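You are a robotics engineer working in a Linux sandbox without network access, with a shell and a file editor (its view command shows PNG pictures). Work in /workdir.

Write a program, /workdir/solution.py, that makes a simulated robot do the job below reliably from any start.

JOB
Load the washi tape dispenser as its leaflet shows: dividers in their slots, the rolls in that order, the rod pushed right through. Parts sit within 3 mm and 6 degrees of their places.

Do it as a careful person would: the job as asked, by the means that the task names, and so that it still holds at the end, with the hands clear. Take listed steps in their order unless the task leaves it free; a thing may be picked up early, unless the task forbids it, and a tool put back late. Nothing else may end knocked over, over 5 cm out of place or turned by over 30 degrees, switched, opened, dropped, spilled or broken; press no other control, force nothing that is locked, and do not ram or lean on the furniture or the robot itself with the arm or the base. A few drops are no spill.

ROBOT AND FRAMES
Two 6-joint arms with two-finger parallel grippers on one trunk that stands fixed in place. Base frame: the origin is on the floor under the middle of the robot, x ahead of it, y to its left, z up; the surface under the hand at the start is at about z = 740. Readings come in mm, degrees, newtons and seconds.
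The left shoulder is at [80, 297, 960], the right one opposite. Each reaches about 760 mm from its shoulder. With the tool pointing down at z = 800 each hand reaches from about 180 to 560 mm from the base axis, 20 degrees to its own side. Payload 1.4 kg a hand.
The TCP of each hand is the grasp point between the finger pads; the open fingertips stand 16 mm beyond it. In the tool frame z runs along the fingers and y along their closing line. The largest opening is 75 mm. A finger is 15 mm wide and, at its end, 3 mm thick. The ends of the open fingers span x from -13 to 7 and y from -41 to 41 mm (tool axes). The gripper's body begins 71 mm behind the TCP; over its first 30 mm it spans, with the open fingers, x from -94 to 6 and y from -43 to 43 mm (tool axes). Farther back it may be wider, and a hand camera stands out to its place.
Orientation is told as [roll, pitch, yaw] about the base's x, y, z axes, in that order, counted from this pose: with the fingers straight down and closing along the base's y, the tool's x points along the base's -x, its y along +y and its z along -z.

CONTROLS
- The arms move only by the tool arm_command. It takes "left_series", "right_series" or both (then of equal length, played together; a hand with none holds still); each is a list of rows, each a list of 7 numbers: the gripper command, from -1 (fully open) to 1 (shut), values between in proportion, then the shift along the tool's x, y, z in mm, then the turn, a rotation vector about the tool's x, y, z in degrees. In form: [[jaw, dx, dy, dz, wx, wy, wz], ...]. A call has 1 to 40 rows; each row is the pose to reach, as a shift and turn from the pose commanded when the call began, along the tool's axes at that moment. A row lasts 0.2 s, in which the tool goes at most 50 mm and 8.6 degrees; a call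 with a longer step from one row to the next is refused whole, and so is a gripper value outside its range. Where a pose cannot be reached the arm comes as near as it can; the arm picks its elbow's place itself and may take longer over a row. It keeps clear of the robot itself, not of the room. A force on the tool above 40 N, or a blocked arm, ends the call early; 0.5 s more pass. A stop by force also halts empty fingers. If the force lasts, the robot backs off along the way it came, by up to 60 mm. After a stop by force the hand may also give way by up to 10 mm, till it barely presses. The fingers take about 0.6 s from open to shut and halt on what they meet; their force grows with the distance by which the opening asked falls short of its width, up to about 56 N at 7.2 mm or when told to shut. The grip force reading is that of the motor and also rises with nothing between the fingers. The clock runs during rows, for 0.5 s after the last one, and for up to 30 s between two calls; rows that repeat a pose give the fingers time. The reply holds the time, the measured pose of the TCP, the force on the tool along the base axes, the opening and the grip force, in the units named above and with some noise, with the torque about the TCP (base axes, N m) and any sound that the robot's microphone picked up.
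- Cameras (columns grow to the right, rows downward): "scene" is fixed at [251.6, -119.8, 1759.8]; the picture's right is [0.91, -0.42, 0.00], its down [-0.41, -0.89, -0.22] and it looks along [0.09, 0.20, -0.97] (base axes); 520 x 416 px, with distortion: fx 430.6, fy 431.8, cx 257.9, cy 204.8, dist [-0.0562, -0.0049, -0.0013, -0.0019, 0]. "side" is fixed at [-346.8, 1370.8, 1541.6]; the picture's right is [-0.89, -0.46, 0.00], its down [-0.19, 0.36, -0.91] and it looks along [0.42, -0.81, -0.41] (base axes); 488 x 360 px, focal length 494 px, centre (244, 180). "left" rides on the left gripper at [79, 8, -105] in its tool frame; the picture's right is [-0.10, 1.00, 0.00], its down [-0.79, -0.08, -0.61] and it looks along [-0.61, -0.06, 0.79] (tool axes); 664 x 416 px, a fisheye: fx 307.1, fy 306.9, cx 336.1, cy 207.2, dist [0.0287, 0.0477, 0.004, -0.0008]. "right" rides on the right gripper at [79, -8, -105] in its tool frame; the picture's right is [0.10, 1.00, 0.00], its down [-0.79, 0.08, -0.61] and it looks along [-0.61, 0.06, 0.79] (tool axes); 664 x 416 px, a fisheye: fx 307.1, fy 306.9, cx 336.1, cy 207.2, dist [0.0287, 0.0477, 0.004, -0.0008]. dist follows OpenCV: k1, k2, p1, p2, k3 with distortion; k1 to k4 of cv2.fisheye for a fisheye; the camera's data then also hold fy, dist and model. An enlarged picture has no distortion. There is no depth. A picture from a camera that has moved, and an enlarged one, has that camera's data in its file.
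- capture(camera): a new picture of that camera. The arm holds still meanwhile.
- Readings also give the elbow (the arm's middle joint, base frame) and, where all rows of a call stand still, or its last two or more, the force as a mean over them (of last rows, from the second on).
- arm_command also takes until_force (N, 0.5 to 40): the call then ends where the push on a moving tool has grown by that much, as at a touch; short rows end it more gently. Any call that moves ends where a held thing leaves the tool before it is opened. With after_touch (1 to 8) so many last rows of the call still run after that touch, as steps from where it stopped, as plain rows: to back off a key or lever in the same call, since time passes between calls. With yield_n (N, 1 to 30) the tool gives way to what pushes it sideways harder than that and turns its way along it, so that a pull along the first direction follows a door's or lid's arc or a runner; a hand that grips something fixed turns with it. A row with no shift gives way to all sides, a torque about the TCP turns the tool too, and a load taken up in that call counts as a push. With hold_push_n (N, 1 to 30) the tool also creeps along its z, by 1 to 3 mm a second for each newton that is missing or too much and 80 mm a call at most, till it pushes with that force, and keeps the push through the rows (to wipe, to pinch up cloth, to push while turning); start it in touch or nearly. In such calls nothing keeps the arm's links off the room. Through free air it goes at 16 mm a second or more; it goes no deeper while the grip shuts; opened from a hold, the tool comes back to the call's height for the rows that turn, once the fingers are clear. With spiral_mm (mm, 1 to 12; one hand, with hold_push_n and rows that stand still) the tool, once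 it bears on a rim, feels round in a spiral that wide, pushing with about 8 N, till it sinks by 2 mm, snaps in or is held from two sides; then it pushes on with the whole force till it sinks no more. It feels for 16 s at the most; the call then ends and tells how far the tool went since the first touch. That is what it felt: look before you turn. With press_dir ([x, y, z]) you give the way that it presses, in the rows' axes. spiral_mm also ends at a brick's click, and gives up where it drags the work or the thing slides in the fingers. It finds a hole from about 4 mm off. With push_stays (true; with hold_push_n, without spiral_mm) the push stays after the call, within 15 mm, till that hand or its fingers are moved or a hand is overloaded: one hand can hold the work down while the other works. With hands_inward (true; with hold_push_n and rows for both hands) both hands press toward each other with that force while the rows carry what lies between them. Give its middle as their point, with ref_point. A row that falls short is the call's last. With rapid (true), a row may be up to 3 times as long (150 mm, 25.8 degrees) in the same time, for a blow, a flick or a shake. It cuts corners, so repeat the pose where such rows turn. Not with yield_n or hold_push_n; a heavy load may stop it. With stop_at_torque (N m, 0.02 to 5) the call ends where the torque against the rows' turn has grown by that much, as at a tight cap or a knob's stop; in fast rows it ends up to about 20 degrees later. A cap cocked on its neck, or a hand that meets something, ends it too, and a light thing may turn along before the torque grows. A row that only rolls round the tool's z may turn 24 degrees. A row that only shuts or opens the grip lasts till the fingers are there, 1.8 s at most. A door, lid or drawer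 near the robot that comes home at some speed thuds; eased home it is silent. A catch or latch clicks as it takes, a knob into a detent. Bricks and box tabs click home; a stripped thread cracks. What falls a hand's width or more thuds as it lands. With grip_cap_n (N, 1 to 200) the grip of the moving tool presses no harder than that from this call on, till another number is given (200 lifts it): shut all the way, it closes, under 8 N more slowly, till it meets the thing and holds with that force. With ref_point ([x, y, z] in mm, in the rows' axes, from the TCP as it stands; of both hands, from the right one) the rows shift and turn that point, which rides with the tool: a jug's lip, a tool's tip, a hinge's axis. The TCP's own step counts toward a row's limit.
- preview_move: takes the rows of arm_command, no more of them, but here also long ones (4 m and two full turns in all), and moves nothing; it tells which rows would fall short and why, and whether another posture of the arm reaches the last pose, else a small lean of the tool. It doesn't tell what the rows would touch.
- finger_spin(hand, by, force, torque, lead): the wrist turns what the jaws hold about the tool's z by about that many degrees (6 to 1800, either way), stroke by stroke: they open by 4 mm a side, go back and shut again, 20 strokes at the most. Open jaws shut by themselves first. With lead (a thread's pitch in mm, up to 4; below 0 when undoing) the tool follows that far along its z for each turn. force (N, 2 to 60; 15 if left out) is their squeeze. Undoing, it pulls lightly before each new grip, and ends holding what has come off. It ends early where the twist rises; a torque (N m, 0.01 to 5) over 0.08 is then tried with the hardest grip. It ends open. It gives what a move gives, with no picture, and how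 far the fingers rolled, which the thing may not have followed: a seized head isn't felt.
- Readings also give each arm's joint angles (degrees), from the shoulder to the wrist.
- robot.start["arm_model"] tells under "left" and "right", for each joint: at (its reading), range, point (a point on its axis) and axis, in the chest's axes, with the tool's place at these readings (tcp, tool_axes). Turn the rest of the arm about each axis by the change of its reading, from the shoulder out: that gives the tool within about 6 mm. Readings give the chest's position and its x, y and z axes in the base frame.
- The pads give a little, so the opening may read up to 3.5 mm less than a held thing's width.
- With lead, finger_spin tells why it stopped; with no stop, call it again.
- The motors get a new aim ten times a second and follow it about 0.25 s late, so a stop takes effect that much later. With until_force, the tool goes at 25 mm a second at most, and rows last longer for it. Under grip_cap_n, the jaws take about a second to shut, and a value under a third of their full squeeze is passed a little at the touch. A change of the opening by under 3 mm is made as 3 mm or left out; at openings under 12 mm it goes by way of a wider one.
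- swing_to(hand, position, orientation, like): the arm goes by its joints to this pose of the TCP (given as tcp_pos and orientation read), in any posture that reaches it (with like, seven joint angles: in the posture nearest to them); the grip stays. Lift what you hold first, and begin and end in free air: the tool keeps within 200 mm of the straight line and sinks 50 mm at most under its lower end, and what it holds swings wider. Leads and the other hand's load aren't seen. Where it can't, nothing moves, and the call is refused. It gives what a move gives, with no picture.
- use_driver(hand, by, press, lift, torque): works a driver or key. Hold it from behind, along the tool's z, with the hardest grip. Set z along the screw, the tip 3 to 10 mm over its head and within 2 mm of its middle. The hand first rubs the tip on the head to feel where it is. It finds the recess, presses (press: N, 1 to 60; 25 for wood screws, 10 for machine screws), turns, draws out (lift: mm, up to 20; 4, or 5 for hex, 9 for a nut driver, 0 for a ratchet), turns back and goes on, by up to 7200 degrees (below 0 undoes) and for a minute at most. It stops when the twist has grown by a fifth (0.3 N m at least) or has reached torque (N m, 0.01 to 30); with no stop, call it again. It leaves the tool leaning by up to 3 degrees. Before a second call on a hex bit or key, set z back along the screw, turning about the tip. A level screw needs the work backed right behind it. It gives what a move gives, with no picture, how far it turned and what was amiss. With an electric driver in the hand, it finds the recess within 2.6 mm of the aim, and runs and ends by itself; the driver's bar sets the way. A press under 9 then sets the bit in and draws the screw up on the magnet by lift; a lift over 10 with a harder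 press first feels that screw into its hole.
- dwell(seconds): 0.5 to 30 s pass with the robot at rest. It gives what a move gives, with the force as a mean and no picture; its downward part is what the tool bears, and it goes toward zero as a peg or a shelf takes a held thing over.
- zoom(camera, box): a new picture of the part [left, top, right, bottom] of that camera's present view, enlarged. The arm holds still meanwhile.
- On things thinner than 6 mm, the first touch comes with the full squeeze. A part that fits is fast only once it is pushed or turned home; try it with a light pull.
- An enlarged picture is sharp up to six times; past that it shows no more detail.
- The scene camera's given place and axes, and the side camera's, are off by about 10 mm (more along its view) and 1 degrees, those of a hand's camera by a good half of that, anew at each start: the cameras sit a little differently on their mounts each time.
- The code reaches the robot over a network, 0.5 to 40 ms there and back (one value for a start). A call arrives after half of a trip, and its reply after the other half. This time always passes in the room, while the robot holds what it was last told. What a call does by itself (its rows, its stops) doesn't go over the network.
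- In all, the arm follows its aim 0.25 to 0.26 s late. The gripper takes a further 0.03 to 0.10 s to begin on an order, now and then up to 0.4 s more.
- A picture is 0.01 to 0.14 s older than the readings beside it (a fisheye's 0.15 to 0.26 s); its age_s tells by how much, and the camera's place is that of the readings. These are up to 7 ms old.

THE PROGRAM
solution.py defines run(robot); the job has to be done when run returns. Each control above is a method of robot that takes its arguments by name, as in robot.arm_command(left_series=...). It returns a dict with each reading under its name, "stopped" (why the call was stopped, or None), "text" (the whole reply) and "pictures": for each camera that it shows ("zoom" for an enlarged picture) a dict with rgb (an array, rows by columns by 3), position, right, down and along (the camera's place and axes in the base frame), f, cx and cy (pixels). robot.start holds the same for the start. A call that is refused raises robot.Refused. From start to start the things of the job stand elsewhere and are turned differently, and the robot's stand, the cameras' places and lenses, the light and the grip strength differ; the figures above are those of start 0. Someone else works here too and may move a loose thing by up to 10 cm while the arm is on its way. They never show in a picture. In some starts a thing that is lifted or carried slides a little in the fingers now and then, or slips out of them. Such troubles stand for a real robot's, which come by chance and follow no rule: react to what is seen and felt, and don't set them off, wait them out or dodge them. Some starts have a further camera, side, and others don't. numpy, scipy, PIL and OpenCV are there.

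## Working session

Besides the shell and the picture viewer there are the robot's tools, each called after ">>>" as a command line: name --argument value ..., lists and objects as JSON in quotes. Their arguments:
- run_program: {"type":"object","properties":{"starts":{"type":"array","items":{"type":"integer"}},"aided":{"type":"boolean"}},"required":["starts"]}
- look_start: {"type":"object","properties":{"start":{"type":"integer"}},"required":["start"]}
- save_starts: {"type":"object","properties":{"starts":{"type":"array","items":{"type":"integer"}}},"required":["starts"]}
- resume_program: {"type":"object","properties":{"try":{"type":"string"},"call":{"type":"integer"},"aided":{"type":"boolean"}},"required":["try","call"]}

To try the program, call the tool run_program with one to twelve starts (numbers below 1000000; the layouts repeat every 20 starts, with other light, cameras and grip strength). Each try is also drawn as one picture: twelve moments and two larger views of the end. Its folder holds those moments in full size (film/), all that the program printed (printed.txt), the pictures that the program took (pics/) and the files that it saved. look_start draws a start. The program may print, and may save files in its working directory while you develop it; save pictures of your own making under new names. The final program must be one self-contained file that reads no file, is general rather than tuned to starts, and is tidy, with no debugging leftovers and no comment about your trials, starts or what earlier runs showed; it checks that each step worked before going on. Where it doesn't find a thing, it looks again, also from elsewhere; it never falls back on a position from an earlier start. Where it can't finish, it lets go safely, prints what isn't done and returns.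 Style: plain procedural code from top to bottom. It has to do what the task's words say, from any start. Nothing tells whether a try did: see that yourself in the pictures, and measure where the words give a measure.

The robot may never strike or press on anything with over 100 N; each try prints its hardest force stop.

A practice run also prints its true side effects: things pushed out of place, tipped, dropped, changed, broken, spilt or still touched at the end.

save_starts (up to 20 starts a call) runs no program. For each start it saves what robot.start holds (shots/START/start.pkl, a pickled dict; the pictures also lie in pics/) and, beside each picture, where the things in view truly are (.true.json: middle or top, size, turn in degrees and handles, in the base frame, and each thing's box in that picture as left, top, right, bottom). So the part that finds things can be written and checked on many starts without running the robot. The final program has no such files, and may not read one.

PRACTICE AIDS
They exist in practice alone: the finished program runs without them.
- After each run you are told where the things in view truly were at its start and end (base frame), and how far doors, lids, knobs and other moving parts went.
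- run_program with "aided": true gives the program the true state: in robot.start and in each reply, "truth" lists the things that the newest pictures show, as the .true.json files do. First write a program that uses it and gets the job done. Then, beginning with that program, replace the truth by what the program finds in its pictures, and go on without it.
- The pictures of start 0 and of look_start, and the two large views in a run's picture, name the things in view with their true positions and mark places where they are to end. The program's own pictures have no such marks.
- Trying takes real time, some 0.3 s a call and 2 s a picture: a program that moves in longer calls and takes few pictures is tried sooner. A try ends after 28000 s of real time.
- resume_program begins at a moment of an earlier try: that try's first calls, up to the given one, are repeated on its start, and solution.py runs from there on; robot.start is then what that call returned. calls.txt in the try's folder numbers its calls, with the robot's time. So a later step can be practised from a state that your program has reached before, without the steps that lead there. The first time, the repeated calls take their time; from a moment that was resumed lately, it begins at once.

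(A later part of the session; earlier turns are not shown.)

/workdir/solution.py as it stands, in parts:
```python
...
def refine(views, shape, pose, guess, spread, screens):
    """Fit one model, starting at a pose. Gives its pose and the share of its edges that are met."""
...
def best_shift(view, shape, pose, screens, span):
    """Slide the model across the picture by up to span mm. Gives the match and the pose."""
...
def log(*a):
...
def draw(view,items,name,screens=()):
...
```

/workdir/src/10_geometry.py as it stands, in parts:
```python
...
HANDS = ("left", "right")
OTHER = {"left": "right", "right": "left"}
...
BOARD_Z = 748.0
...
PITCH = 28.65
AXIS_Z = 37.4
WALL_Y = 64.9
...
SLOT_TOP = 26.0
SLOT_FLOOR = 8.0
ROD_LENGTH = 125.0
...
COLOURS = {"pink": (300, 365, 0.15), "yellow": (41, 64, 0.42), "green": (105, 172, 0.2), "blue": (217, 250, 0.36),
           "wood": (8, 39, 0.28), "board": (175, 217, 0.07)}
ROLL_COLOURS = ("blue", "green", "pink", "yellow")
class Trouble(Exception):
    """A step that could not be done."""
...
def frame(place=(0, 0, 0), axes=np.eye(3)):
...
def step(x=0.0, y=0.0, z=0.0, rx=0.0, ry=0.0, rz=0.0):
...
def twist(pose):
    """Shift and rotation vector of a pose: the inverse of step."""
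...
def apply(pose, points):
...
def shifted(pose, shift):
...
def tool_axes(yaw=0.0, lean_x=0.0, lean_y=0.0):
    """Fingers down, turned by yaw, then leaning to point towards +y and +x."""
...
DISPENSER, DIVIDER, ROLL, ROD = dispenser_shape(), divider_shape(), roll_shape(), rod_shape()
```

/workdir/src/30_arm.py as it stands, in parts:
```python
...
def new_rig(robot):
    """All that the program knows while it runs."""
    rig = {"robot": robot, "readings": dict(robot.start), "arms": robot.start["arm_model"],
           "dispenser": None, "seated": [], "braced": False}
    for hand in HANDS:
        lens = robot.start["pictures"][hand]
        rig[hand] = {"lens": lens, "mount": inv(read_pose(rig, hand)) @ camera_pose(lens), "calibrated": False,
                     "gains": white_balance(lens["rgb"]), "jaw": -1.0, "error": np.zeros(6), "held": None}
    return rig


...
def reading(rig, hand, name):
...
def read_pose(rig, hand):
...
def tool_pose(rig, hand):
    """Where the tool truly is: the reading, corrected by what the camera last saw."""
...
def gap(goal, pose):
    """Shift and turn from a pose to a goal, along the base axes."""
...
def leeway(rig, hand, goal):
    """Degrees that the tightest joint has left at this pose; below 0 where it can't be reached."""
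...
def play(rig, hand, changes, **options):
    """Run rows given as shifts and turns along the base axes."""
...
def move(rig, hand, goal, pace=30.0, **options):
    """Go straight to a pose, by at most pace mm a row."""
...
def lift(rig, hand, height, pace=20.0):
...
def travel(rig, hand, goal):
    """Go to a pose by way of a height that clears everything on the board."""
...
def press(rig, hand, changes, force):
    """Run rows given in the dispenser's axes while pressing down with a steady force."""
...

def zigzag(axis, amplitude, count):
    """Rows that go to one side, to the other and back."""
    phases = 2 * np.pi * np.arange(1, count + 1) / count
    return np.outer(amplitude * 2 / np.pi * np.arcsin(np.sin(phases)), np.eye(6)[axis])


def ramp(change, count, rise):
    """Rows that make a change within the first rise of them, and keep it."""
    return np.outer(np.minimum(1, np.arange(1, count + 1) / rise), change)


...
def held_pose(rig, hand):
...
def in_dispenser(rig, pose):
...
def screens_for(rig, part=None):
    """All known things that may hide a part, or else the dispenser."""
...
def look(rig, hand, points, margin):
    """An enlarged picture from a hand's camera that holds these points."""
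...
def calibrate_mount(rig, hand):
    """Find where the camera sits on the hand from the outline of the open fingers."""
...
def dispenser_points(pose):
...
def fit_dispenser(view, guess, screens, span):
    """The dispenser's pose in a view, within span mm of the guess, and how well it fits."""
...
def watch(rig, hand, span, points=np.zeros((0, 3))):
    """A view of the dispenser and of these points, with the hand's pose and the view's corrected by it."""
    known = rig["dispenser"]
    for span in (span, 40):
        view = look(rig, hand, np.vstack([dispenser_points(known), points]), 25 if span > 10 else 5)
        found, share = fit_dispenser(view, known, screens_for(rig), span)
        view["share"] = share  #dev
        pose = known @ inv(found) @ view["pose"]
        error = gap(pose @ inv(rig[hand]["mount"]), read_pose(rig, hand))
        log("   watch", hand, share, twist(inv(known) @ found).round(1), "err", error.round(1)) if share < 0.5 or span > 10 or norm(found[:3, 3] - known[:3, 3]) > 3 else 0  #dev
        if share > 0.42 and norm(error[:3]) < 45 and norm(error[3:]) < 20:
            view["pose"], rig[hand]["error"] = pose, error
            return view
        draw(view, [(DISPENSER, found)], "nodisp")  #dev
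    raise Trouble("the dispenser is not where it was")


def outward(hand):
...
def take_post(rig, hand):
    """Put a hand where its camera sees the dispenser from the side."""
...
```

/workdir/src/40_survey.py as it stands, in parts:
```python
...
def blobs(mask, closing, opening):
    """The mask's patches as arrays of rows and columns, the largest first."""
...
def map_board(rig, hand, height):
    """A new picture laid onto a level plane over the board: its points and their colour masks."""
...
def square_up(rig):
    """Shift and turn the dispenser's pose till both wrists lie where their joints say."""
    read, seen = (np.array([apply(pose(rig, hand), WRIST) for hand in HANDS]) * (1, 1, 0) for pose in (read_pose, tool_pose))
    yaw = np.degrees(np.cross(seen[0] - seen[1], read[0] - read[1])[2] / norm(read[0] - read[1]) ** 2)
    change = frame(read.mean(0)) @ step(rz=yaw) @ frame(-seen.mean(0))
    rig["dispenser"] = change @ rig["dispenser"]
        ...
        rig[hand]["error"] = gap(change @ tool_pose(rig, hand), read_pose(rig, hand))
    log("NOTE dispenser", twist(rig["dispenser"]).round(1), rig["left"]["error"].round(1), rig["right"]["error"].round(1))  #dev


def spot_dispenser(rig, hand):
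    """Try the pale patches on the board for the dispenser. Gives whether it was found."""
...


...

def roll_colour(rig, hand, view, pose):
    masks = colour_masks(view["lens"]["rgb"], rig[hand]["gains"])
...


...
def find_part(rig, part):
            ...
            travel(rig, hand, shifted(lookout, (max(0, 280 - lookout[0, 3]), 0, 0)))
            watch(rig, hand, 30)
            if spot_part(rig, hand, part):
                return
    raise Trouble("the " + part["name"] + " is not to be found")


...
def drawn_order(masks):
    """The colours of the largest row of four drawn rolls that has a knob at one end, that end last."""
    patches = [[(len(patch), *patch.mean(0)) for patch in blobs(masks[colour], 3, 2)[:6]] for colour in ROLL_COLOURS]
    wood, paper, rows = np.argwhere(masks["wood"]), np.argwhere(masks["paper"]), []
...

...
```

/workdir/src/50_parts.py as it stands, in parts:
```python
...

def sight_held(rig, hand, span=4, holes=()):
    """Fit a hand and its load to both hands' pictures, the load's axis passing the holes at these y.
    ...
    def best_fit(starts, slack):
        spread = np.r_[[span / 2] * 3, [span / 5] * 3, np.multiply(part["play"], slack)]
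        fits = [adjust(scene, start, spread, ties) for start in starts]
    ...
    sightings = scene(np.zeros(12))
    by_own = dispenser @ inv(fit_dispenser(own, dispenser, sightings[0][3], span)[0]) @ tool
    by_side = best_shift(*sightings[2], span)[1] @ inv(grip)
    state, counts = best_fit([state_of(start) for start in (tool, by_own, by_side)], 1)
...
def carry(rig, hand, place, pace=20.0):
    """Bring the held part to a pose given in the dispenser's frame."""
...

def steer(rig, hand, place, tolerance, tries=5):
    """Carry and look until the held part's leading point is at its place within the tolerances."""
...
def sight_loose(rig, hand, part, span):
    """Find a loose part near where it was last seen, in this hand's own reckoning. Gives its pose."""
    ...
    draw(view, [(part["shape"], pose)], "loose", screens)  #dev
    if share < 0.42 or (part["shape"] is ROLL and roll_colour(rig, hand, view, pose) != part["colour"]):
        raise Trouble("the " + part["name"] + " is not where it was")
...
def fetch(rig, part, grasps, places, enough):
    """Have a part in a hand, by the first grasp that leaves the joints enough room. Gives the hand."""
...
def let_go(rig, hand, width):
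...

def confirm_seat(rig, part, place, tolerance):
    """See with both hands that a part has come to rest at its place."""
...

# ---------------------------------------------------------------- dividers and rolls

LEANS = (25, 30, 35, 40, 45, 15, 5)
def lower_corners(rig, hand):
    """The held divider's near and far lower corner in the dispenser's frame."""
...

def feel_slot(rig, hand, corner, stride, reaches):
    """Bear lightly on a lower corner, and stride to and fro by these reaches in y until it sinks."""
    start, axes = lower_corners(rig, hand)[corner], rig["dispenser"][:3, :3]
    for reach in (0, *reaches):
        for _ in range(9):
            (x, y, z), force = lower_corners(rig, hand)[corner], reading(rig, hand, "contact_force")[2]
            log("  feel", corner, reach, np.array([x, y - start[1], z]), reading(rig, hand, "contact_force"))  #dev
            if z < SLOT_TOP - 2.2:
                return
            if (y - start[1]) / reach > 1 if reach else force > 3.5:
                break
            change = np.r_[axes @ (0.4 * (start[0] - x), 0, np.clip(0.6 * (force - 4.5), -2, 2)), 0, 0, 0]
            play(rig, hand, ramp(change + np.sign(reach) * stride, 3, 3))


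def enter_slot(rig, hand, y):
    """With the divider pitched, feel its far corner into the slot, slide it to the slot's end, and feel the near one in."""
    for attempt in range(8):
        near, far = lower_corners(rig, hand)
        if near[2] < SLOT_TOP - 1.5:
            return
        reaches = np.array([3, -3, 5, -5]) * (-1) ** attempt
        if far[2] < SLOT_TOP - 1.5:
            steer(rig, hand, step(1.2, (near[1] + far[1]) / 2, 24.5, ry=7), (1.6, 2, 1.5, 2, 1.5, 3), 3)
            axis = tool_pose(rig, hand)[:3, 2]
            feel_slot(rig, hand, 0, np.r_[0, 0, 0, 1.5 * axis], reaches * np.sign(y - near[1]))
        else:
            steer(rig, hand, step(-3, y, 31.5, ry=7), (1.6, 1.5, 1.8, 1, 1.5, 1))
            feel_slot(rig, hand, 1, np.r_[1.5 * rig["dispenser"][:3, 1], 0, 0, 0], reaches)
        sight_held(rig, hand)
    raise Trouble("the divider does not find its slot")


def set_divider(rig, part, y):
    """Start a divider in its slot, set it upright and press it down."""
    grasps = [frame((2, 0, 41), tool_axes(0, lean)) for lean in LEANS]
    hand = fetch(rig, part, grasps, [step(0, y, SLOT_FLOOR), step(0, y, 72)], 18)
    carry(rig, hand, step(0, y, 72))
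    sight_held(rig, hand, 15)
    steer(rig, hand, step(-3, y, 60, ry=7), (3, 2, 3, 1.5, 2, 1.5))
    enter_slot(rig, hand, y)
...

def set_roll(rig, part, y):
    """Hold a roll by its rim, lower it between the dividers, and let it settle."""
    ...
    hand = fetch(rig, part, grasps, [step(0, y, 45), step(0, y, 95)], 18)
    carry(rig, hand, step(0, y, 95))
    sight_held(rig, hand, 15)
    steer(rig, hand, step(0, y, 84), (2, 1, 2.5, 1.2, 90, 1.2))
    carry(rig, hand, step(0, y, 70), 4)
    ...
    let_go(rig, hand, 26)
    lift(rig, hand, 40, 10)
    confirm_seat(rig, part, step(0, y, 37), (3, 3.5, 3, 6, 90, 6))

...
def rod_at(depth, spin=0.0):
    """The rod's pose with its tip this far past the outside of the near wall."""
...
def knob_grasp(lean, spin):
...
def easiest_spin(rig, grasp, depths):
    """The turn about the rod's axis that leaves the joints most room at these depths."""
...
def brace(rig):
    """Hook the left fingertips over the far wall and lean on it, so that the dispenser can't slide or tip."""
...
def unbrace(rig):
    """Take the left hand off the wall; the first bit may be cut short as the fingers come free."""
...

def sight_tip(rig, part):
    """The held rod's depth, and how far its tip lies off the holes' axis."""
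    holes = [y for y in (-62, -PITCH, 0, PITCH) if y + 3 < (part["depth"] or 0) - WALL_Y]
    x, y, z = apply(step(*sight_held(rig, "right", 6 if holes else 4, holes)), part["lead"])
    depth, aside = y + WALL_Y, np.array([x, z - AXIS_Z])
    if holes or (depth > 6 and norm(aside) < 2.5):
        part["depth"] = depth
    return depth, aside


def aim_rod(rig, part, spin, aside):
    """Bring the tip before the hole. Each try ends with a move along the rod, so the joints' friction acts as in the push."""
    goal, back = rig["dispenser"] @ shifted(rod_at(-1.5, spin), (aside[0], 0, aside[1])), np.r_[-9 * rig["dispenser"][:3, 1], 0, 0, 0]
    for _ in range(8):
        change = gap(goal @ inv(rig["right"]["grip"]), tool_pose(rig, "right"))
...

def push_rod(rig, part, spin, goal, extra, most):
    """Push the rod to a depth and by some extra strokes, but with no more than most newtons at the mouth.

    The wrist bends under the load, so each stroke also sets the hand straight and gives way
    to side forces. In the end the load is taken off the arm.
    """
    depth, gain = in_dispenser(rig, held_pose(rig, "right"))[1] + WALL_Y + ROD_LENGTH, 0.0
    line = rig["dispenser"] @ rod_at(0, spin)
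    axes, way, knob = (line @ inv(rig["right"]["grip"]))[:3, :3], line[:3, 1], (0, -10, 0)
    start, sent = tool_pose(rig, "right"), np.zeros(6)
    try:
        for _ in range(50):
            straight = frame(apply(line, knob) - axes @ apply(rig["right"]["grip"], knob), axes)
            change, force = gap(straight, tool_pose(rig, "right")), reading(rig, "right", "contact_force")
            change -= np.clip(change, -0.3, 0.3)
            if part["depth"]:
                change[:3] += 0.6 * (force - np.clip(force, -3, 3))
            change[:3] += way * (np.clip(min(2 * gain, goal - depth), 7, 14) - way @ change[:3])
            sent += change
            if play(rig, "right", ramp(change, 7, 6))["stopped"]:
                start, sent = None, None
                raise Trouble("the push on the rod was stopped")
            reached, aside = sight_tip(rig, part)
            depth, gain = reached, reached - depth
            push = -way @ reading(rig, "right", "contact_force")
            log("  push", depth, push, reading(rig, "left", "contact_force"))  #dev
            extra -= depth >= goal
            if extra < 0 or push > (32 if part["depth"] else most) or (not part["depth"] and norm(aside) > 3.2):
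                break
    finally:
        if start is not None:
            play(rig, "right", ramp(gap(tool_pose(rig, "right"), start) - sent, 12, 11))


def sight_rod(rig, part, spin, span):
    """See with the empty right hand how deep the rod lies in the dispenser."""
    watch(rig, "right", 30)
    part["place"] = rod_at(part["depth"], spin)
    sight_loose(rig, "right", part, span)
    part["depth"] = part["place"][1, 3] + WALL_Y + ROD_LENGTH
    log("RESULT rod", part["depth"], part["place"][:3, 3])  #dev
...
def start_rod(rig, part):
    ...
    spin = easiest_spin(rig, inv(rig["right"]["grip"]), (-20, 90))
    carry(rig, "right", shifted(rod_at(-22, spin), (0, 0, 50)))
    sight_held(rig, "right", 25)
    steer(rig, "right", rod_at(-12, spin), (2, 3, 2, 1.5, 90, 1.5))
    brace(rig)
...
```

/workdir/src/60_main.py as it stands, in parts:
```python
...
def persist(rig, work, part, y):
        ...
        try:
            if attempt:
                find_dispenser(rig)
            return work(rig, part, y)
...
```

View /tmp/m.jpg

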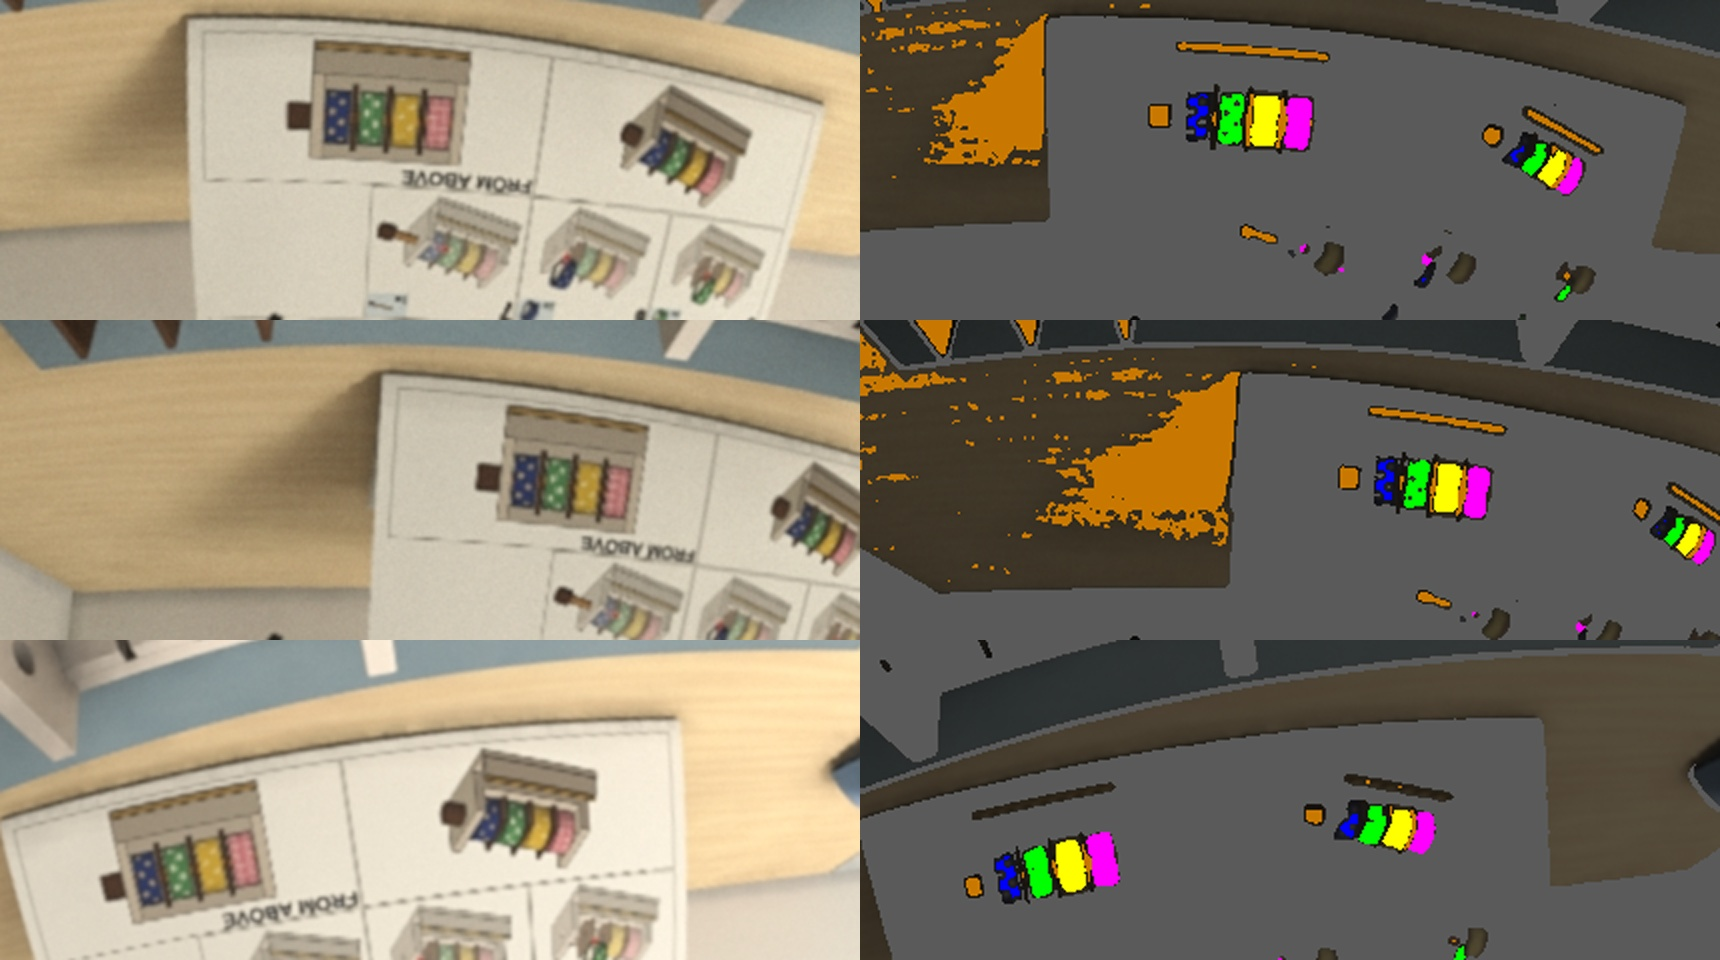

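```bash
cd /workdir && python3 - <<'EOF'
def sub(path, old, new, count=1):
    s=open(path).read()
    assert old in s, (path, old[:60])
    open(path,'w').write(s.replace(old,new,count))
def span(path, a, b, new):
    s=open(path).read(); i=s.index(a); j=s.index(b,i) if b else len(s)
    open(path,'w').write(s[:i]+new+s[j:])
g='src/10_geometry.py'; a='src/30_arm.py'; s='src/40_survey.py'; p='src/50_parts.py'; m='src/60_main.py'
sub(g,'''"board": (175, 217, 0.07)}''','''"board": (175, 217, 0.07), "printed blue": (205, 260, 0.17)}''')
sub(s,'''    patches = [[(len(patch), *patch.mean(0)) for patch in blobs(masks[colour], 3, 2)[:6]] for colour in ROLL_COLOURS]''',
'''    masks = dict(masks, blue=masks["printed blue"])
    patches = [[(len(patch), *patch.mean(0)) for patch in blobs(masks[colour], 3, 2)[:6]] for colour in ROLL_COLOURS]''')
span(a,'def zigzag(','def ramp(','''def zigzag(change, count):
    """Rows that make a change, then its opposite, and come back."""
    phases = 2 * np.pi * np.arange(1, count + 1) / count
    return np.outer(2 / np.pi * np.arcsin(np.sin(phases)), change)


''')
span(s,'def spot_dispenser(','def roll_colour(','''def pale_patches(rig, hand):
    """Middles of the largest pale patches that a hand sees on the board."""
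    grid, masks = map_board(rig, hand, 25)
    middles = [grid[tuple(patch.T)].mean(0) - (0, 0, 25) for patch in blobs(masks["pale"] & masks["on board"], 5, 9)]
    return [middle for middle in middles if middle[0] < 600 and abs(middle[1]) < 300][:2]


def spot_dispenser(rig, hand):
    """Go over to the pale patches on the board and try them for the dispenser. Gives whether it was found."""
    side, lookout = outward(hand), tool_pose(rig, hand)
    for rough in pale_patches(rig, hand):
        travel(rig, hand, frame((np.clip(rough[0] - 40, 290, 480), side * max(side * rough[1] + 90, 20), 960), tool_axes()))
        for middle in pale_patches(rig, hand)[:1]:
            view = look(rig, hand, dispenser_points(frame(middle)), 40)
            for yaw in (0, 16, -16, 32, -32):
                rig["dispenser"] = frame(middle) @ step(rz=yaw) @ step(14)
                found, share = fit_dispenser(view, rig["dispenser"], screens_for(rig), 50)
                log("spot", hand, rough, middle, yaw, share, twist(found))  #dev
                if share > 0.52 and abs(found[2, 3] - BOARD_Z) < 35 and norm(twist(found)[3:5]) < 12:
                    draw(view, [(DISPENSER, found)], "spot")  #dev
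                    rig["dispenser"] = step(*found[:2, 3], BOARD_Z, rz=twist(found)[5])
                    rig[hand]["error"] = gap(rig["dispenser"] @ inv(found) @ tool_pose(rig, hand), read_pose(rig, hand))
                    return True
    travel(rig, hand, lookout)
    return False


def sight_dispenser(rig):
    """Sight the dispenser from both sides. Gives whether it stands where it is thought to."""
    try:
        for hand in sorted(HANDS, key=lambda hand: abs(in_dispenser(rig, tool_pose(rig, hand))[1])):
            take_post(rig, hand)
    except Trouble:
        return False
    square_up(rig)
    return True


def find_dispenser(rig):
    """Look over the table from one pair of places after another."""
    for x, y, lean in ((280, 260, 0), (400, 240, 8), (330, 340, 10), (300, 240, 20)):
        for hand in HANDS:
            rig[hand]["error"] = np.zeros(6)
            travel(rig, hand, frame((x, outward(hand) * y, 960), tool_axes(0, lean)))
            if not rig[hand]["calibrated"]:
                calibrate_mount(rig, hand)
        if all(rig[hand]["calibrated"] for hand in HANDS):
            if any(spot_dispenser(rig, hand) for hand in HANDS) and sight_dispenser(rig):
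                return
    raise Trouble("the dispenser is not to be found")


''')
sub(a,'"dispenser": None, "seated"','"dispenser": frame(), "seated"')
sub(s,'''            watch(rig, hand, 30)
            if spot_part''','''            watch(rig, hand, 30)
            square_up(rig)
            if spot_part''')
sub(s,'log("NOTE dispenser", twist','log("NOTE dispenser" if norm(twist(change)[5]) > 1.2 else "squared", twist')
sub(m,'''            if attempt:
                find_dispenser(rig)''','''            if attempt and not sight_dispenser(rig):
                find_dispenser(rig)''')
# sight_held: small span only
sub(p,'def sight_held(rig, hand, span=4, holes=()):','def sight_held(rig, hand, holes=()):')
sub(p,'points]), 25 if span > 10 else 5)','points]), 5)')
sub(p,'spread = np.r_[[span / 2] * 3, [span / 5] * 3, np.multiply(part["play"], slack)]','spread = np.r_[2.5, 2.5, 2.5, 1, 1, 1, np.multiply(part["play"], slack)]')
sub(p,'sightings[0][3], span)[0])','sightings[0][3], 5)[0])')
sub(p,'best_shift(*sightings[2], span)[1]','best_shift(*sightings[2], 5)[1]')
sub(p,'''def steer(rig''','''def bring(rig, hand, place):
    """Carry the held part to a pose above the dispenser, and take new bearings there."""
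    carry(rig, hand, place)
    watch(rig, hand, 30)
    sight_held(rig, hand)


def steer(rig''')
sub(p,'if share < 0.42 or (part["shape"] is ROLL','if share < 0.5 or (part["shape"] is ROLL')
span(p,'def confirm_seat(','# ---------------------------------------------------------------- dividers','''def confirm_seat(rig, hand, part, place, tolerance):
    """Lift the open hand off a part, and see with both hands that it has come to rest at its place."""
    for rise in (45, 25):
        lift(rig, hand, rise, 10)
        guess = rig["dispenser"] @ place
        views = [watch(rig, eye, 6, apply(guess, part["shape"]["corners"])) for eye in (hand, OTHER[hand])]
        fits = [refine(views, part["shape"], guess @ step(0, y, z), guess, (2, 2, 6, *part["sway"]), screens_for(rig, part))
                for y in (0, -1.5, 1.5) for z in (0, 4, 9, 16)]
        pose, share = max(fits, key=lambda fit: fit[1])
        log("RESULT", part["name"], share, in_dispenser(rig, pose) - twist(place), rig["readings"]["time_s"])  #dev
        for view in views: draw(view, [(part["shape"], pose), (DISPENSER, rig["dispenser"])], "seated", screens_for(rig, part) + [(part["shape"], pose)])  #dev
        seen = share > 0.4 and (part["shape"] is not ROLL or roll_colour(rig, hand, views[0], pose) == part["colour"])
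        part["place"] = inv(rig["dispenser"]) @ pose if seen else None
        if seen and (np.abs(twist(part["place"]) - twist(place)) < tolerance).all():
            return rig["seated"].append(part)
    raise Trouble("the " + part["name"] + " does not sit at its place")


''')
span(p,'def feel_slot(','def set_roll(','''def feel_slot(rig, hand, corner, stride, reaches):
    """Bear lightly on a lower corner, and stride to and fro by these reaches in y until it sinks."""
    start, axes = lower_corners(rig, hand), rig["dispenser"][:3, :3]
    for reach in (0, *reaches):
        for _ in range(9):
            moved, force = lower_corners(rig, hand) - start, reading(rig, hand, "contact_force")[2]
            log("  feel", corner, reach, start[corner] * (1, 0, 1) + moved[corner], reading(rig, hand, "contact_force"))  #dev
            if start[corner, 2] + moved[corner, 2] < SLOT_TOP - 2:
                return
            if moved[corner, 1] / reach > 1 if reach else force > 3:
                break
            keep = np.array([(-0.4 * moved[corner, 0], 0, np.clip(0.6 * (force - 4), -2, 2)), (0, 0.5 * (moved[1, 2] - moved[0, 2]), 0)])
            play(rig, hand, ramp((keep @ axes.T).ravel() + np.sign(reach) * stride, 3, 3))


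def set_divider(rig, part, y):
    """Feel a pitched divider's far corner into the slot, then its near corner, and press it down upright."""
    grasps = [frame((2, 0, 41), tool_axes(0, lean)) for lean in LEANS]
    hand = fetch(rig, part, grasps, [step(0, y, SLOT_FLOOR), step(0, y, 72)], 18)
    bring(rig, hand, step(0, y, 72))
    steer(rig, hand, step(-3, y, 60, ry=5), (3, 2, 3, 1.5, 2, 1.5))
    forces = [3, 5, 8, 14, 22]
    for attempt in range(14):
        near, far = lower_corners(rig, hand)
        reaches = np.array([3, -3, 5, -5]) * (-1) ** attempt
        if max(near[2], far[2]) < SLOT_FLOOR + 1.2 or not forces:
            break
        if far[2] > SLOT_TOP - 1.3:
            steer(rig, hand, step(-3, y, 30.5, ry=5), (1.6, 1.5, 1.8, 1, 1.5, 1))
            feel_slot(rig, hand, 1, np.r_[1.5 * rig["dispenser"][:3, 1], 0, 0, 0], reaches)
        elif near[2] > SLOT_TOP - 1.3:
            steer(rig, hand, step(1.2, (near[1] + far[1]) / 2, 24.7, ry=4.5), (1.5, 2, 1.3, 2, 1, 3), 3)
            feel_slot(rig, hand, 0, np.r_[0, 0, 0, 1.5 * tool_pose(rig, hand)[:3, 2]], reaches)
        else:
            upright = step(0, y, near[2]) @ inv(rig[hand]["grip"])
            change = gap(upright, inv(rig["dispenser"]) @ tool_pose(rig, hand)) * (1, 0.5, 0, 1, 1, 0.5)
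            press(rig, hand, ramp(change, 16, 7) + zigzag((0, 2, 0, 0, 0, 0), 16), forces.pop(0))
        sight_held(rig, hand)
    if lower_corners(rig, hand)[:, 2].mean() > SLOT_FLOOR + 2:
        raise Trouble("the divider does not go down its slot")
    let_go(rig, hand, 15)
    confirm_seat(rig, hand, part, step(0, y, SLOT_FLOOR), (2.5, 2.5, 2, 5, 5, 5))


''')
sub(p,'''    carry(rig, hand, step(0, y, 95))
    sight_held(rig, hand, 15)
''','''    bring(rig, hand, step(0, y, 95))
''')
sub(p,'''    lift(rig, hand, 40, 10)
    confirm_seat(rig, part,''','''    confirm_seat(rig, hand, part,''')
sub(p,'''    carry(rig, "right", shifted(rod_at(-22, spin), (0, 0, 50)))
    sight_held(rig, "right", 25)
''','''    bring(rig, "right", shifted(rod_at(-22, spin), (0, 0, 50)))
''')
span(p,'def sight_tip(','def aim_rod(','''def sight_tip(rig, part):
    """The depth of the rod that the right hand holds or pushes, and how far its tip lies off the holes' axis."""
    if rig["right"]["held"]:
        sight_held(rig, "right", [y for y in (-62, -PITCH) if y + 3 < (part["depth"] or 0) - WALL_Y])
    else:
        watch(rig, "right", 6)
    x, y, z = apply(inv(rig["dispenser"]) @ held_pose(rig, "right"), part["lead"])
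    depth, aside = y + WALL_Y, np.array([x, z - AXIS_Z])
    if part["depth"] or (depth > 6 and norm(aside) < 2.5):
        part["depth"] = depth
    return depth, aside


''')
span(p,'def push_rod(',None,'''def push_rod(rig, part, spin, goal, extra, most):
    """Push the rod to a depth and by some extra strokes, but with no more than most newtons at the mouth.

    The wrist bends under the load, so each stroke also sets the hand straight and gives way to side
    forces; where the tip is held up, the knob is wiggled. In the end the load is taken off the arm.
    """
    depth, gain, push = in_dispenser(rig, held_pose(rig, "right"))[1] + WALL_Y + ROD_LENGTH, 0.0, 0.0
    line, grip = rig["dispenser"] @ rod_at(0, spin), rig["right"]["grip"]
    axes, way, knob = (line @ inv(grip))[:3, :3], line[:3, 1], (0, -15, 0)
    wiggle = np.vstack([zigzag((0, 0, -4, 2.5, 0, 0), 12), zigzag((4, 0, 0, 0, 0, 2), 8), np.zeros(6)])
    start, sent = tool_pose(rig, "right"), np.zeros(6)
    try:
        for _ in range(50):
            straight = frame(apply(line, knob) - axes @ apply(rig["right"]["grip"], knob), axes)
            change, force = gap(straight, tool_pose(rig, "right")), reading(rig, "right", "contact_force")
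            change -= np.clip(change, -0.3, 0.3)
            if part["depth"]:
                change[:3] += 0.6 * (force - np.clip(force, -4, 4))
            change[:3] += way * (np.clip(min(2 * gain, goal - depth), 7 if push < 26 else 4, 14) - way @ change[:3])
            sent += change
            rows = ramp(change, 7, 6)
            if part["depth"] and gain < 2.5 and push > 14 and depth < goal:
                rows = np.vstack([rows, change + wiggle])
            if play(rig, "right", rows)["stopped"]:
                start = None
                raise Trouble("the push on the rod was stopped")
            reached, aside = sight_tip(rig, part)
            depth, gain, push = reached, reached - depth, -way @ reading(rig, "right", "contact_force")
            log("  push", depth, push, len(rows), "knob", in_dispenser(rig, held_pose(rig, "right") @ frame(knob) @ step(ry=-spin)), reading(rig, "right", "contact_force"), reading(rig, "left", "contact_force"))  #dev
            extra -= depth >= goal
            if extra < 0 or push > (34 if part["depth"] else most) or (not part["depth"] and norm(aside) > 3.2):
                break
    finally:
        if start is not None:
            play(rig, "right", ramp(gap(tool_pose(rig, "right"), start) - sent, 12, 11))


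def measure_rod(rig, part):
    """Look down on the knob with the empty right hand, and see how deep the rod lies."""
    rig["right"]["jaw"], part["place"] = -1.0, rod_at(part["depth"])
    travel(rig, "right", rig["dispenser"] @ frame((10, part["place"][1, 3], 115), tool_axes(0, 28)))
    watch(rig, "right", 30)
    sight_loose(rig, "right", part, 14)
    part["depth"] = part["place"][1, 3] + WALL_Y + ROD_LENGTH
    log("RESULT rod", part["depth"], twist(part["place"]), rig["readings"]["time_s"])  #dev


def start_rod(rig, part):
    """Take the rod by its knob, leaning so that the camera sees its tip, and push it half way in."""
    grasps = [knob_grasp(lean, spin) for lean in (25, 20, 15, 10) for spin in (0, 12, -12, 24)]
    fetch(rig, part, grasps, [], 7)
    spin = easiest_spin(rig, inv(rig["right"]["grip"]), (-20, 90))
    bring(rig, "right", shifted(rod_at(-22, spin), (0, 0, 50)))
    steer(rig, "right", rod_at(-12, spin), (2, 3, 2, 1.5, 90, 1.5))
    brace(rig)
    for x, z, most in ((0, 0, 16), (0, 0, 22), (0, -2, 22), (0, 2, 22), (0, 0, 30), (1.5, 0, 30), (-1.5, 0, 30)):
        aim_rod(rig, part, spin, (x, z))
        push_rod(rig, part, spin, 70, 0, most)
        if part["depth"]:
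            let_go(rig, "right", 42)
            return move(rig, "right", tool_pose(rig, "right") @ step(z=-40), 8)
        carry(rig, "right", rod_at(-8, spin), 4)
        sight_held(rig, "right")
    raise Trouble("the rod does not find its hole")


def drive_rod(rig, part):
    """Push on the knob's end with the side of the shut fingertips until the knob meets the wall."""
    thumbs = [frame((0, -20, -2), tool_axes(0, lean, 13)) @ step(1, -2.8, -16) for lean in (20, 30, 10, 40)]
    thumb = max(thumbs, key=lambda thumb: min(15, *(leeway(rig, "right", rig["dispenser"] @ rod_at(depth) @ thumb)
                                                    for depth in (part["depth"], ROD_LENGTH + 40))))
    rig["right"].update(jaw=1.0, grip=inv(thumb))
    behind = rig["dispenser"] @ rod_at(part["depth"] - 9) @ thumb
    for height in (40, 0, 0):
        move(rig, "right", shifted(behind, (0, 0, height)), 10)
        watch(rig, "right", 10)
    push_rod(rig, part, 0, ROD_LENGTH - 1, 2, 34)
    move(rig, "right", shifted(tool_pose(rig, "right"), -12 * rig["dispenser"][:3, 1]), 6)
    lift(rig, "right", 50)


def set_rod(rig, part, _):
    """Start the rod and drive it home, while the left hand holds the dispenser."""
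    if part["depth"] is None:
        start_rod(rig, part)
    measure_rod(rig, part)
    if part["depth"] < ROD_LENGTH - 1.5:
        if not rig["braced"]:
            brace(rig)
        drive_rod(rig, part)
    unbrace(rig)
    measure_rod(rig, part)
    if part["depth"] < ROD_LENGTH - 1.5:
        raise Trouble("the rod is not right through")
    rig["seated"].append(part)


''')
EOF
./mk.sh && python3 t9.py | grep -v "^row" && grep -n "zigzag\|sight_held(" solution.py | cut -c1-150
```

```text
016_right [0.94180748 0.98433999 1.0842427 ] [0.88482269 0.98127881 1.17543109] [206.93 199.15 180.32]
['pink', 'yellow', 'green', 'blue']
021_right [0.94180748 0.98433999 1.0842427 ] [0.90046702 0.98316858 1.14633467] [150.99 129.    93.26]
None
026_left [0.92072604 0.99807537 1.09652459] [0.89111176 0.98378959 1.16099683] [169.92 145.91 127.97]
['pink', 'yellow', 'green', 'blue']
518:def zigzag(change, count):
858:def sight_held(rig, hand, holes=()):
925:    sight_held(rig, hand)
933:        found = sight_held(rig, hand)
1071:            press(rig, hand, ramp(change, 16, 7) + zigzag((0, 2, 0, 0, 0, 0), 16), forces.pop(0))
1072:        sight_held(rig, hand)
1086:    sight_held(rig, hand)
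1147:        sight_held(rig, "right", [y for y in (-62, -PITCH) if y + 3 < (part["depth"] or 0) - WALL_Y])
1177:    wiggle = np.vstack([zigzag((0, 0, -4, 2.5, 0, 0), 12), zigzag((4, 0, 0, 0, 0, 2), 8), np.zeros(6)])
1230:        sight_held(rig, "right")
```

>>> run_program --starts '[21,33]'

```text
start 21: the program ran to its end; ended at 476 s after 490 calls; force stops 0; side effects: none; picture: runs/018_start21/film.png
truly, at the start (base frame, mm): wooden divider middle [434.0, -204.0, 772.0], turned -90.0 degrees; wooden divider middle [434.0, -244.0, 772.0], turned -90.0 degrees; wooden divider middle [434.0, -284.0, 772.0], turned -90.0 degrees; pink washi roll middle [404.0, 192.0, 771.0], turned 0.0 degrees; yellow washi roll middle [404.0, 296.0, 771.0], turned 0.0 degrees; green washi roll middle [404.0, 140.0, 771.0], turned 0.0 degrees; blue washi roll middle [404.0, 244.0, 771.0], turned 0.0 degrees; knobbed rod middle [299.0, -241.0, 766.0], turned 1.0 degrees; tape dispenser middle [400.0, 16.0, 776.0], turned -90.0 degrees; tape project board middle [384.0, -4.0, 753.0], turned -90.0 degrees; dispenser leaflet middle [663.0, 2.0, 873.0], turned -93.0 degrees
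truly, at the end (base frame, mm): wooden divider middle [415.0, 41.0, 780.0], turned -92.0 degrees; wooden divider middle [414.0, 12.0, 780.0], turned -92.0 degrees; wooden divider middle [413.0, -17.0, 780.0], turned -92.0 degrees; pink washi roll middle [415.0, 56.0, 785.0], turned 178.0 degrees; yellow washi roll middle [414.0, 26.0, 785.0], turned -2.0 degrees; green washi roll middle [413.0, -2.0, 785.0], turned 178.0 degrees; blue washi roll middle [412.0, -30.0, 785.0], turned 178.0 degrees; knobbed rod middle [413.0, 0.0, 784.0], turned -2.0 degrees; tape dispenser middle [400.0, 13.0, 776.0], turned -92.0 degrees; tape project board middle [384.0, -5.0, 753.0], turned -90.0 degrees; dispenser leaflet middle [663.0, 2.0, 873.0], turned -93.0 degrees
Done: the dispenser holds its dividers, the rolls pink, yellow, green, blue and the rod.

start 33: the program ran to its end; ended at 479 s after 520 calls; force stops 0; side effects: none; picture: runs/018_start33/film.png
truly, at the start (base frame, mm): wooden divider middle [534.0, -204.0, 772.0], turned -90.0 degrees; wooden divider middle [534.0, -244.0, 772.0], turned -90.0 degrees; wooden divider middle [534.0, -284.0, 772.0], turned -90.0 degrees; pink washi roll middle [504.0, 192.0, 771.0], turned 0.0 degrees; yellow washi roll middle [504.0, 296.0, 771.0], turned 0.0 degrees; green washi roll middle [504.0, 140.0, 771.0], turned 0.0 degrees; blue washi roll middle [504.0, 244.0, 771.0], turned 0.0 degrees; knobbed rod middle [399.0, -241.0, 766.0], turned 1.0 degrees
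truly, at the end (base frame, mm): wooden divider middle [515.0, 11.0, 780.0], turned -92.0 degrees; wooden divider middle [514.0, -17.0, 780.0], turned -92.0 degrees; wooden divider middle [516.0, 40.0, 780.0], turned -92.0 degrees; pink washi roll middle [515.0, 53.0, 785.0], turned 178.0 degrees; yellow washi roll middle [515.0, 26.0, 785.0], turned -2.0 degrees; green washi roll middle [514.0, -3.0, 785.0], turned -2.0 degrees; blue washi roll middle [513.0, -32.0, 785.0], turned -2.0 degrees; knobbed rod middle [514.0, -1.0, 785.0], turned -2.0 degrees; tape dispenser middle [500.0, 12.0, 776.0], turned -92.0 degrees; tape project board middle [484.0, -5.0, 753.0], turned -90.0 degrees; dispenser leaflet middle [769.0, 38.0, 873.0], turned -95.0 degrees
Done: the dispenser holds its dividers, the rolls pink, yellow, green, blue and the rod.
```

```bash
cd /workdir && ./sm 21 33; ./lg 21 | grep "  *push" | cut -c1-150 | tail -34; python3 t9.py | head -8
```

```text
== /workdir/runs/018_start21
NOTE order ['pink', 'yellow', 'green', 'blue']
RESULT divider 0.79 [0.12 -0.38 0.15 0.13 0.14 0.06] 65.90
RESULT divider 0.75 [0.18 -0.29 0.01 -0.67 0.06 -0.03] 114.10
RESULT divider 0.74 [-0.05 -0.46 -0.12 -0.35 0.12 -0.55] 161.00
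RESULT pink roll 0.78 [0.41 0.34 -0. 0.03 0. -0.01] 196.80
RESULT yellow roll 0.83 [-0.44 -0.96 0.06 0.18 -0. -0.05] 231.90
RESULT green roll 0.73 [-0.37 0.41 0.22 0.16 -0. -0.01] 264.10
RESULT blue roll 0.76 [0.28 0.85 0. 0.16 -0. -0.15] 298.20
braced [-1.75 -2.25 -0.18 0.91 0.4 -0.9] [-0.7 12.1 23.8]
RESULT rod 74.65 [0.25 -115.25 38.28 0.65 0. 0.57] 413.90
RESULT rod 124.62 [3.73 -65.28 34.26 0.16 0. 0.54] 471.90
4:2 2:6 3:7 3:6 3:10 4:11 7:13 10:13 16:13 29:15 41:17 54:18 53:22 68:14 68:20 73:18 71:2 75:3 75:6 76:6 76:7 76:9 76:11 76:12 80:13 81:15 99:13 110:15 123:15 125:17 125:18 125:18 
== /workdir/runs/018_start33
NOTE short left 6.10 elbow: [243.0, 206.9, 1148.1] left hand out of reach, approached as far as the arm can: row 7 (row 7: joint 4 at its end (1 is at
NOTE dispenser [516.7 13.5 748. 0. 0. 1.5] [-4.7 -4.2 -1.2 1. 3.1 1.7] [6.4 -2.1 1.2 -3.6 -2.4 -0.5]
NOTE order ['pink', 'yellow', 'green', 'blue']
RESULT divider 0.74 [0.13 -0.2 -0.33 0.01 0.08 0.47] 62.00
NOTE short right 67.40 bow: [272.9, -244.0, 1132.0] right hand out of reach, approached as far as the arm can: row 8 (row 8: joint 4 at its end (1 is 
RESULT divider 0.77 [0.28 0.04 -0.38 -0.27 -0.04 0.07] 121.20
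NOTE short right 126.60 bow: [274.9, -239.0, 1128.0] right hand out of reach, approached as far as the arm can: row 7 (row 7: joint 4 at its end (1 is
RESULT divider 0.75 [0.4 0.08 -0.45 -0.06 -0.09 0.39] 182.40
RESULT pink roll 0.79 [-0.38 -2.29 0.41 -0.45 0. -0.7] 222.40
RESULT yellow roll 0.84 [0.25 -0.24 0.13 -0.05 -0. -0.47] 259.40
RESULT green roll 0.74 [0.25 -1.09 0.08 -0.01 0. 0.49] 291.80
RESULT blue roll 0.77 [-0.48 -0.2 -0.02 -0.05 0. 0.11] 326.90
braced [-0.46 -1.94 -1.24 0.93 0.91 -1.04] [1.1 11.6 24.1]
RESULT rod 75.53 [2.34 -114.37 35.01 -0.86 0. -0.84] 425.10
RESULT rod 124.91 [-3.49 -64.99 45.39 0.86 -0. 0.86] 475.60
2:2 4:6 6:7 7:7 8:9 9:10 13:9 18:10 29:9 39:13 50:14 67:12 68:16 77:14 70:1 76:2 76:5 76:6 77:8 79:10 82:10 87:10 92:11 101:12 109:15 120:14 125:16 125:13 125:20 
 push 4.51 2.88 7 knob [-0.36 -200.39 37.3 -0.09 -0.13 0.05] [-2.1 -2.9 1.9] [-0.7 11.7 22.]
 push 2.88 6.52 7 knob [-0.63 -202.01 35.64 0.51 0.19 -0.09] [1.5 -6.5 1.3] [-1.3 11.5 24.3]
 push 3.02 7.49 7 knob [-0.87 -201.86 34.68 0.88 0.23 -0.28] [-0.6 -7.5 1.3] [-1.4 10.4 21.8]
 push 3.58 6.73 7 knob [-0.59 -201.31 35.43 0.63 0.29 -0.21] [2.4 -6.7 -0.4] [-0.4 11.9 23.3]
 push 3.63 10.10 7 knob [-0.25 -201.26 35.49 0.5 0.12 -0.2] [0.2 -10.1 -2.2] [-2.4 11.7 21.7]
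 push 4.21 11.40 7 knob [-0.37 -200.69 36.58 0.05 0.22 -0.31] [-0.2 -11.4 -2.] [-1.8 11.8 22.1]
 push 7.54 13.62 7 knob [-1.25 -197.35 37.9 -0.24 0.48 -0.38] [2.2 -13.6 -1.] [-1.8 11.7 23.1]
 push 10.24 13.73 7 knob [-1.16 -194.65 37.61 -0.1 0.2 -0.5] [3.2 -13.7 -1.6] [-1.5 12.4 23.2]
 push 16.76 13.31 7 knob [0.53 -188.13 38.67 -0.58 0.06 0.25] [1.2 -13.3 -1.9] [-2.4 12.6 23.4]
 push 29.51 15.00 7 knob [0.23 -175.36 39.8 -1.22 -0.23 0.12] [0.3 -15. -2.] [-1.5 11.3 23.4]
 push 41.55 17.13 7 knob [-0.1 -163.24 41.48 -2.31 -0.36 -0.05] [2.9 -17.1 0.] [-1.7 11.4 22.1]
 push 54.81 18.57 7 knob [0.4 -150.09 37.82 -0.22 -0.14 0.21] [-3. -18.6 -2.1] [-2.1 12.3 23.4]
 push 53.62 22.10 7 knob [0.38 -151.28 37.88 -0.25 -0.37 0.2] [-0.1 -22.1 -1.3] [-2. 12.8 24.6]
 push 68.50 14.02 28 knob [0.06 -136.4 37.45 -0.03 0.1 0.04] [1.6 -14. -2.2] [-2.3 12.7 24.8]
 push 68.46 20.39 7 knob [0.11 -136.44 37.42 -0.01 -0.2 0.07] [-0.5 -20.4 -2.5] [0.2 12.5 23.6]
 push 73.06 18.05 28 knob [0.07 -131.84 37.38 0.01 -0.44 0.04] [-5.1 -18.1 -3.1] [-1.5 13.3 24.1]
 push 71.20 2.09 7 knob [-0.18 -133.7 37.97 -0.32 0.38 -0.21] [-0.7 -2.1 0.2] [-2.4 11.9 21.9]
 push 75.78 3.19 7 knob [-0.89 -129.09 35.89 -1.22 0.39 -0.22] [-1.2 -3.2 1.] [-2.2 11.5 23.]
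 push 75.89 6.68 7 knob [-1.54 -128.84 34.25 -2.74 0.36 -0.7] [-1.4 -6.7 0.6] [-2.2 11.7 22.2]
 push 76.07 6.09 7 knob [-1.95 -128.71 34.46 -2.38 0.63 -0.62] [-0.9 -6.1 0.] [-1.4 11.6 22.6]
 push 76.33 7.52 7 knob [-2.69 -128.48 34.45 -1.97 0.71 -0.49] [2.1 -7.5 -0.3] [-1.7 11.7 22.6]
 push 76.44 9.77 7 knob [-2.93 -128.37 34.64 -2.04 0.89 -0.5] [-2.8 -9.8 -0.8] [-1.7 11.2 23.8]
 push 76.50 11.99 7 knob [-3.09 -128.29 34.76 -2.14 0.95 -0.62] [-1.1 -12. -1.2] [-1.8 11.6 23.9]
 push 76.80 12.31 7 knob [-2.79 -128.01 34.59 -2.01 0.79 -0.64] [1.4 -12.3 -1.2] [-1. 11.7 23.3]
 push 80.11 13.20 7 knob [-2.2 -124.75 35.76 -1.29 0.61 -0.43] [0.2 -13.2 -0.5] [-1.3 10.5 22.7]
 push 81.37 15.96 7 knob [-1.99 -123.47 36.26 -1.65 0.77 -0.33] [-3.4 -16. -1.5] [-1.8 12.1 24.]
 push 99.58 13.26 28 knob [-1.23 -105.17 41.42 2.62 0.05 -0.19] [-4. -13.3 1.2] [-1.3 11.9 23.1]
 push 110.28 15.53 7 knob [-1.09 -94.62 41.73 -0.17 -0.02 0.05] [-6.4 -15.6 0.5] [-1.6 12.9 23.9]
 push 123.29 15.26 7 knob [-1.37 -81.6 41.46 -0.27 -0.14 0.01] [-3.9 -15.3 1.8] [-0.8 11.8 22.8]
 push 125.23 17.75 7 knob [-0.14 -79.63 38.64 -1.36 -0.27 -0.03] [-4.3 -17.8 2.6] [-1.6 13.2 24.3]
 push 125.46 18.96 7 knob [-0.02 -79.32 36.32 -2.27 -0.54 -0.61] [-3.5 -19. 5.4] [-0.8 12.3 24.]
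 push 125.63 18.52 7 knob [0.05 -79.16 35.31 -2.16 -0.61 -0.74] [2.4 -18.5 5.4] [-0.7 12.6 25.4]
016_right [0.94180748 0.98433999 1.0842427 ] [0.88482269 0.98127881 1.17543109] [206.93 199.15 180.32]
row ['blue', 'green', 'yellow', 'pink'] [245. 262. 297. 310.] 16.71779639223726 [0.79026892 0.        ] 0.7496209132718669
['pink', 'yellow', 'green', 'blue']
021_right [0.94180748 0.98433999 1.0842427 ] [0.90046702 0.98316858 1.14633467] [150.99 129.    93.26]
None
026_left [0.92072604 0.99807537 1.09652459] [0.89111176 0.98378959 1.16099683] [169.92 145.91 127.97]
row ['blue', 'green', 'yellow', 'pink'] [245. 243. 325. 313.] 16.19213943478519 [0.53517933 0.        ] 0.7750282414643402
row ['blue', 'green', 'yellow', 'pink'] [157. 168. 180. 195.] 12.474319947297994 [0.35067078 0.        ] 0.826797677285485
```

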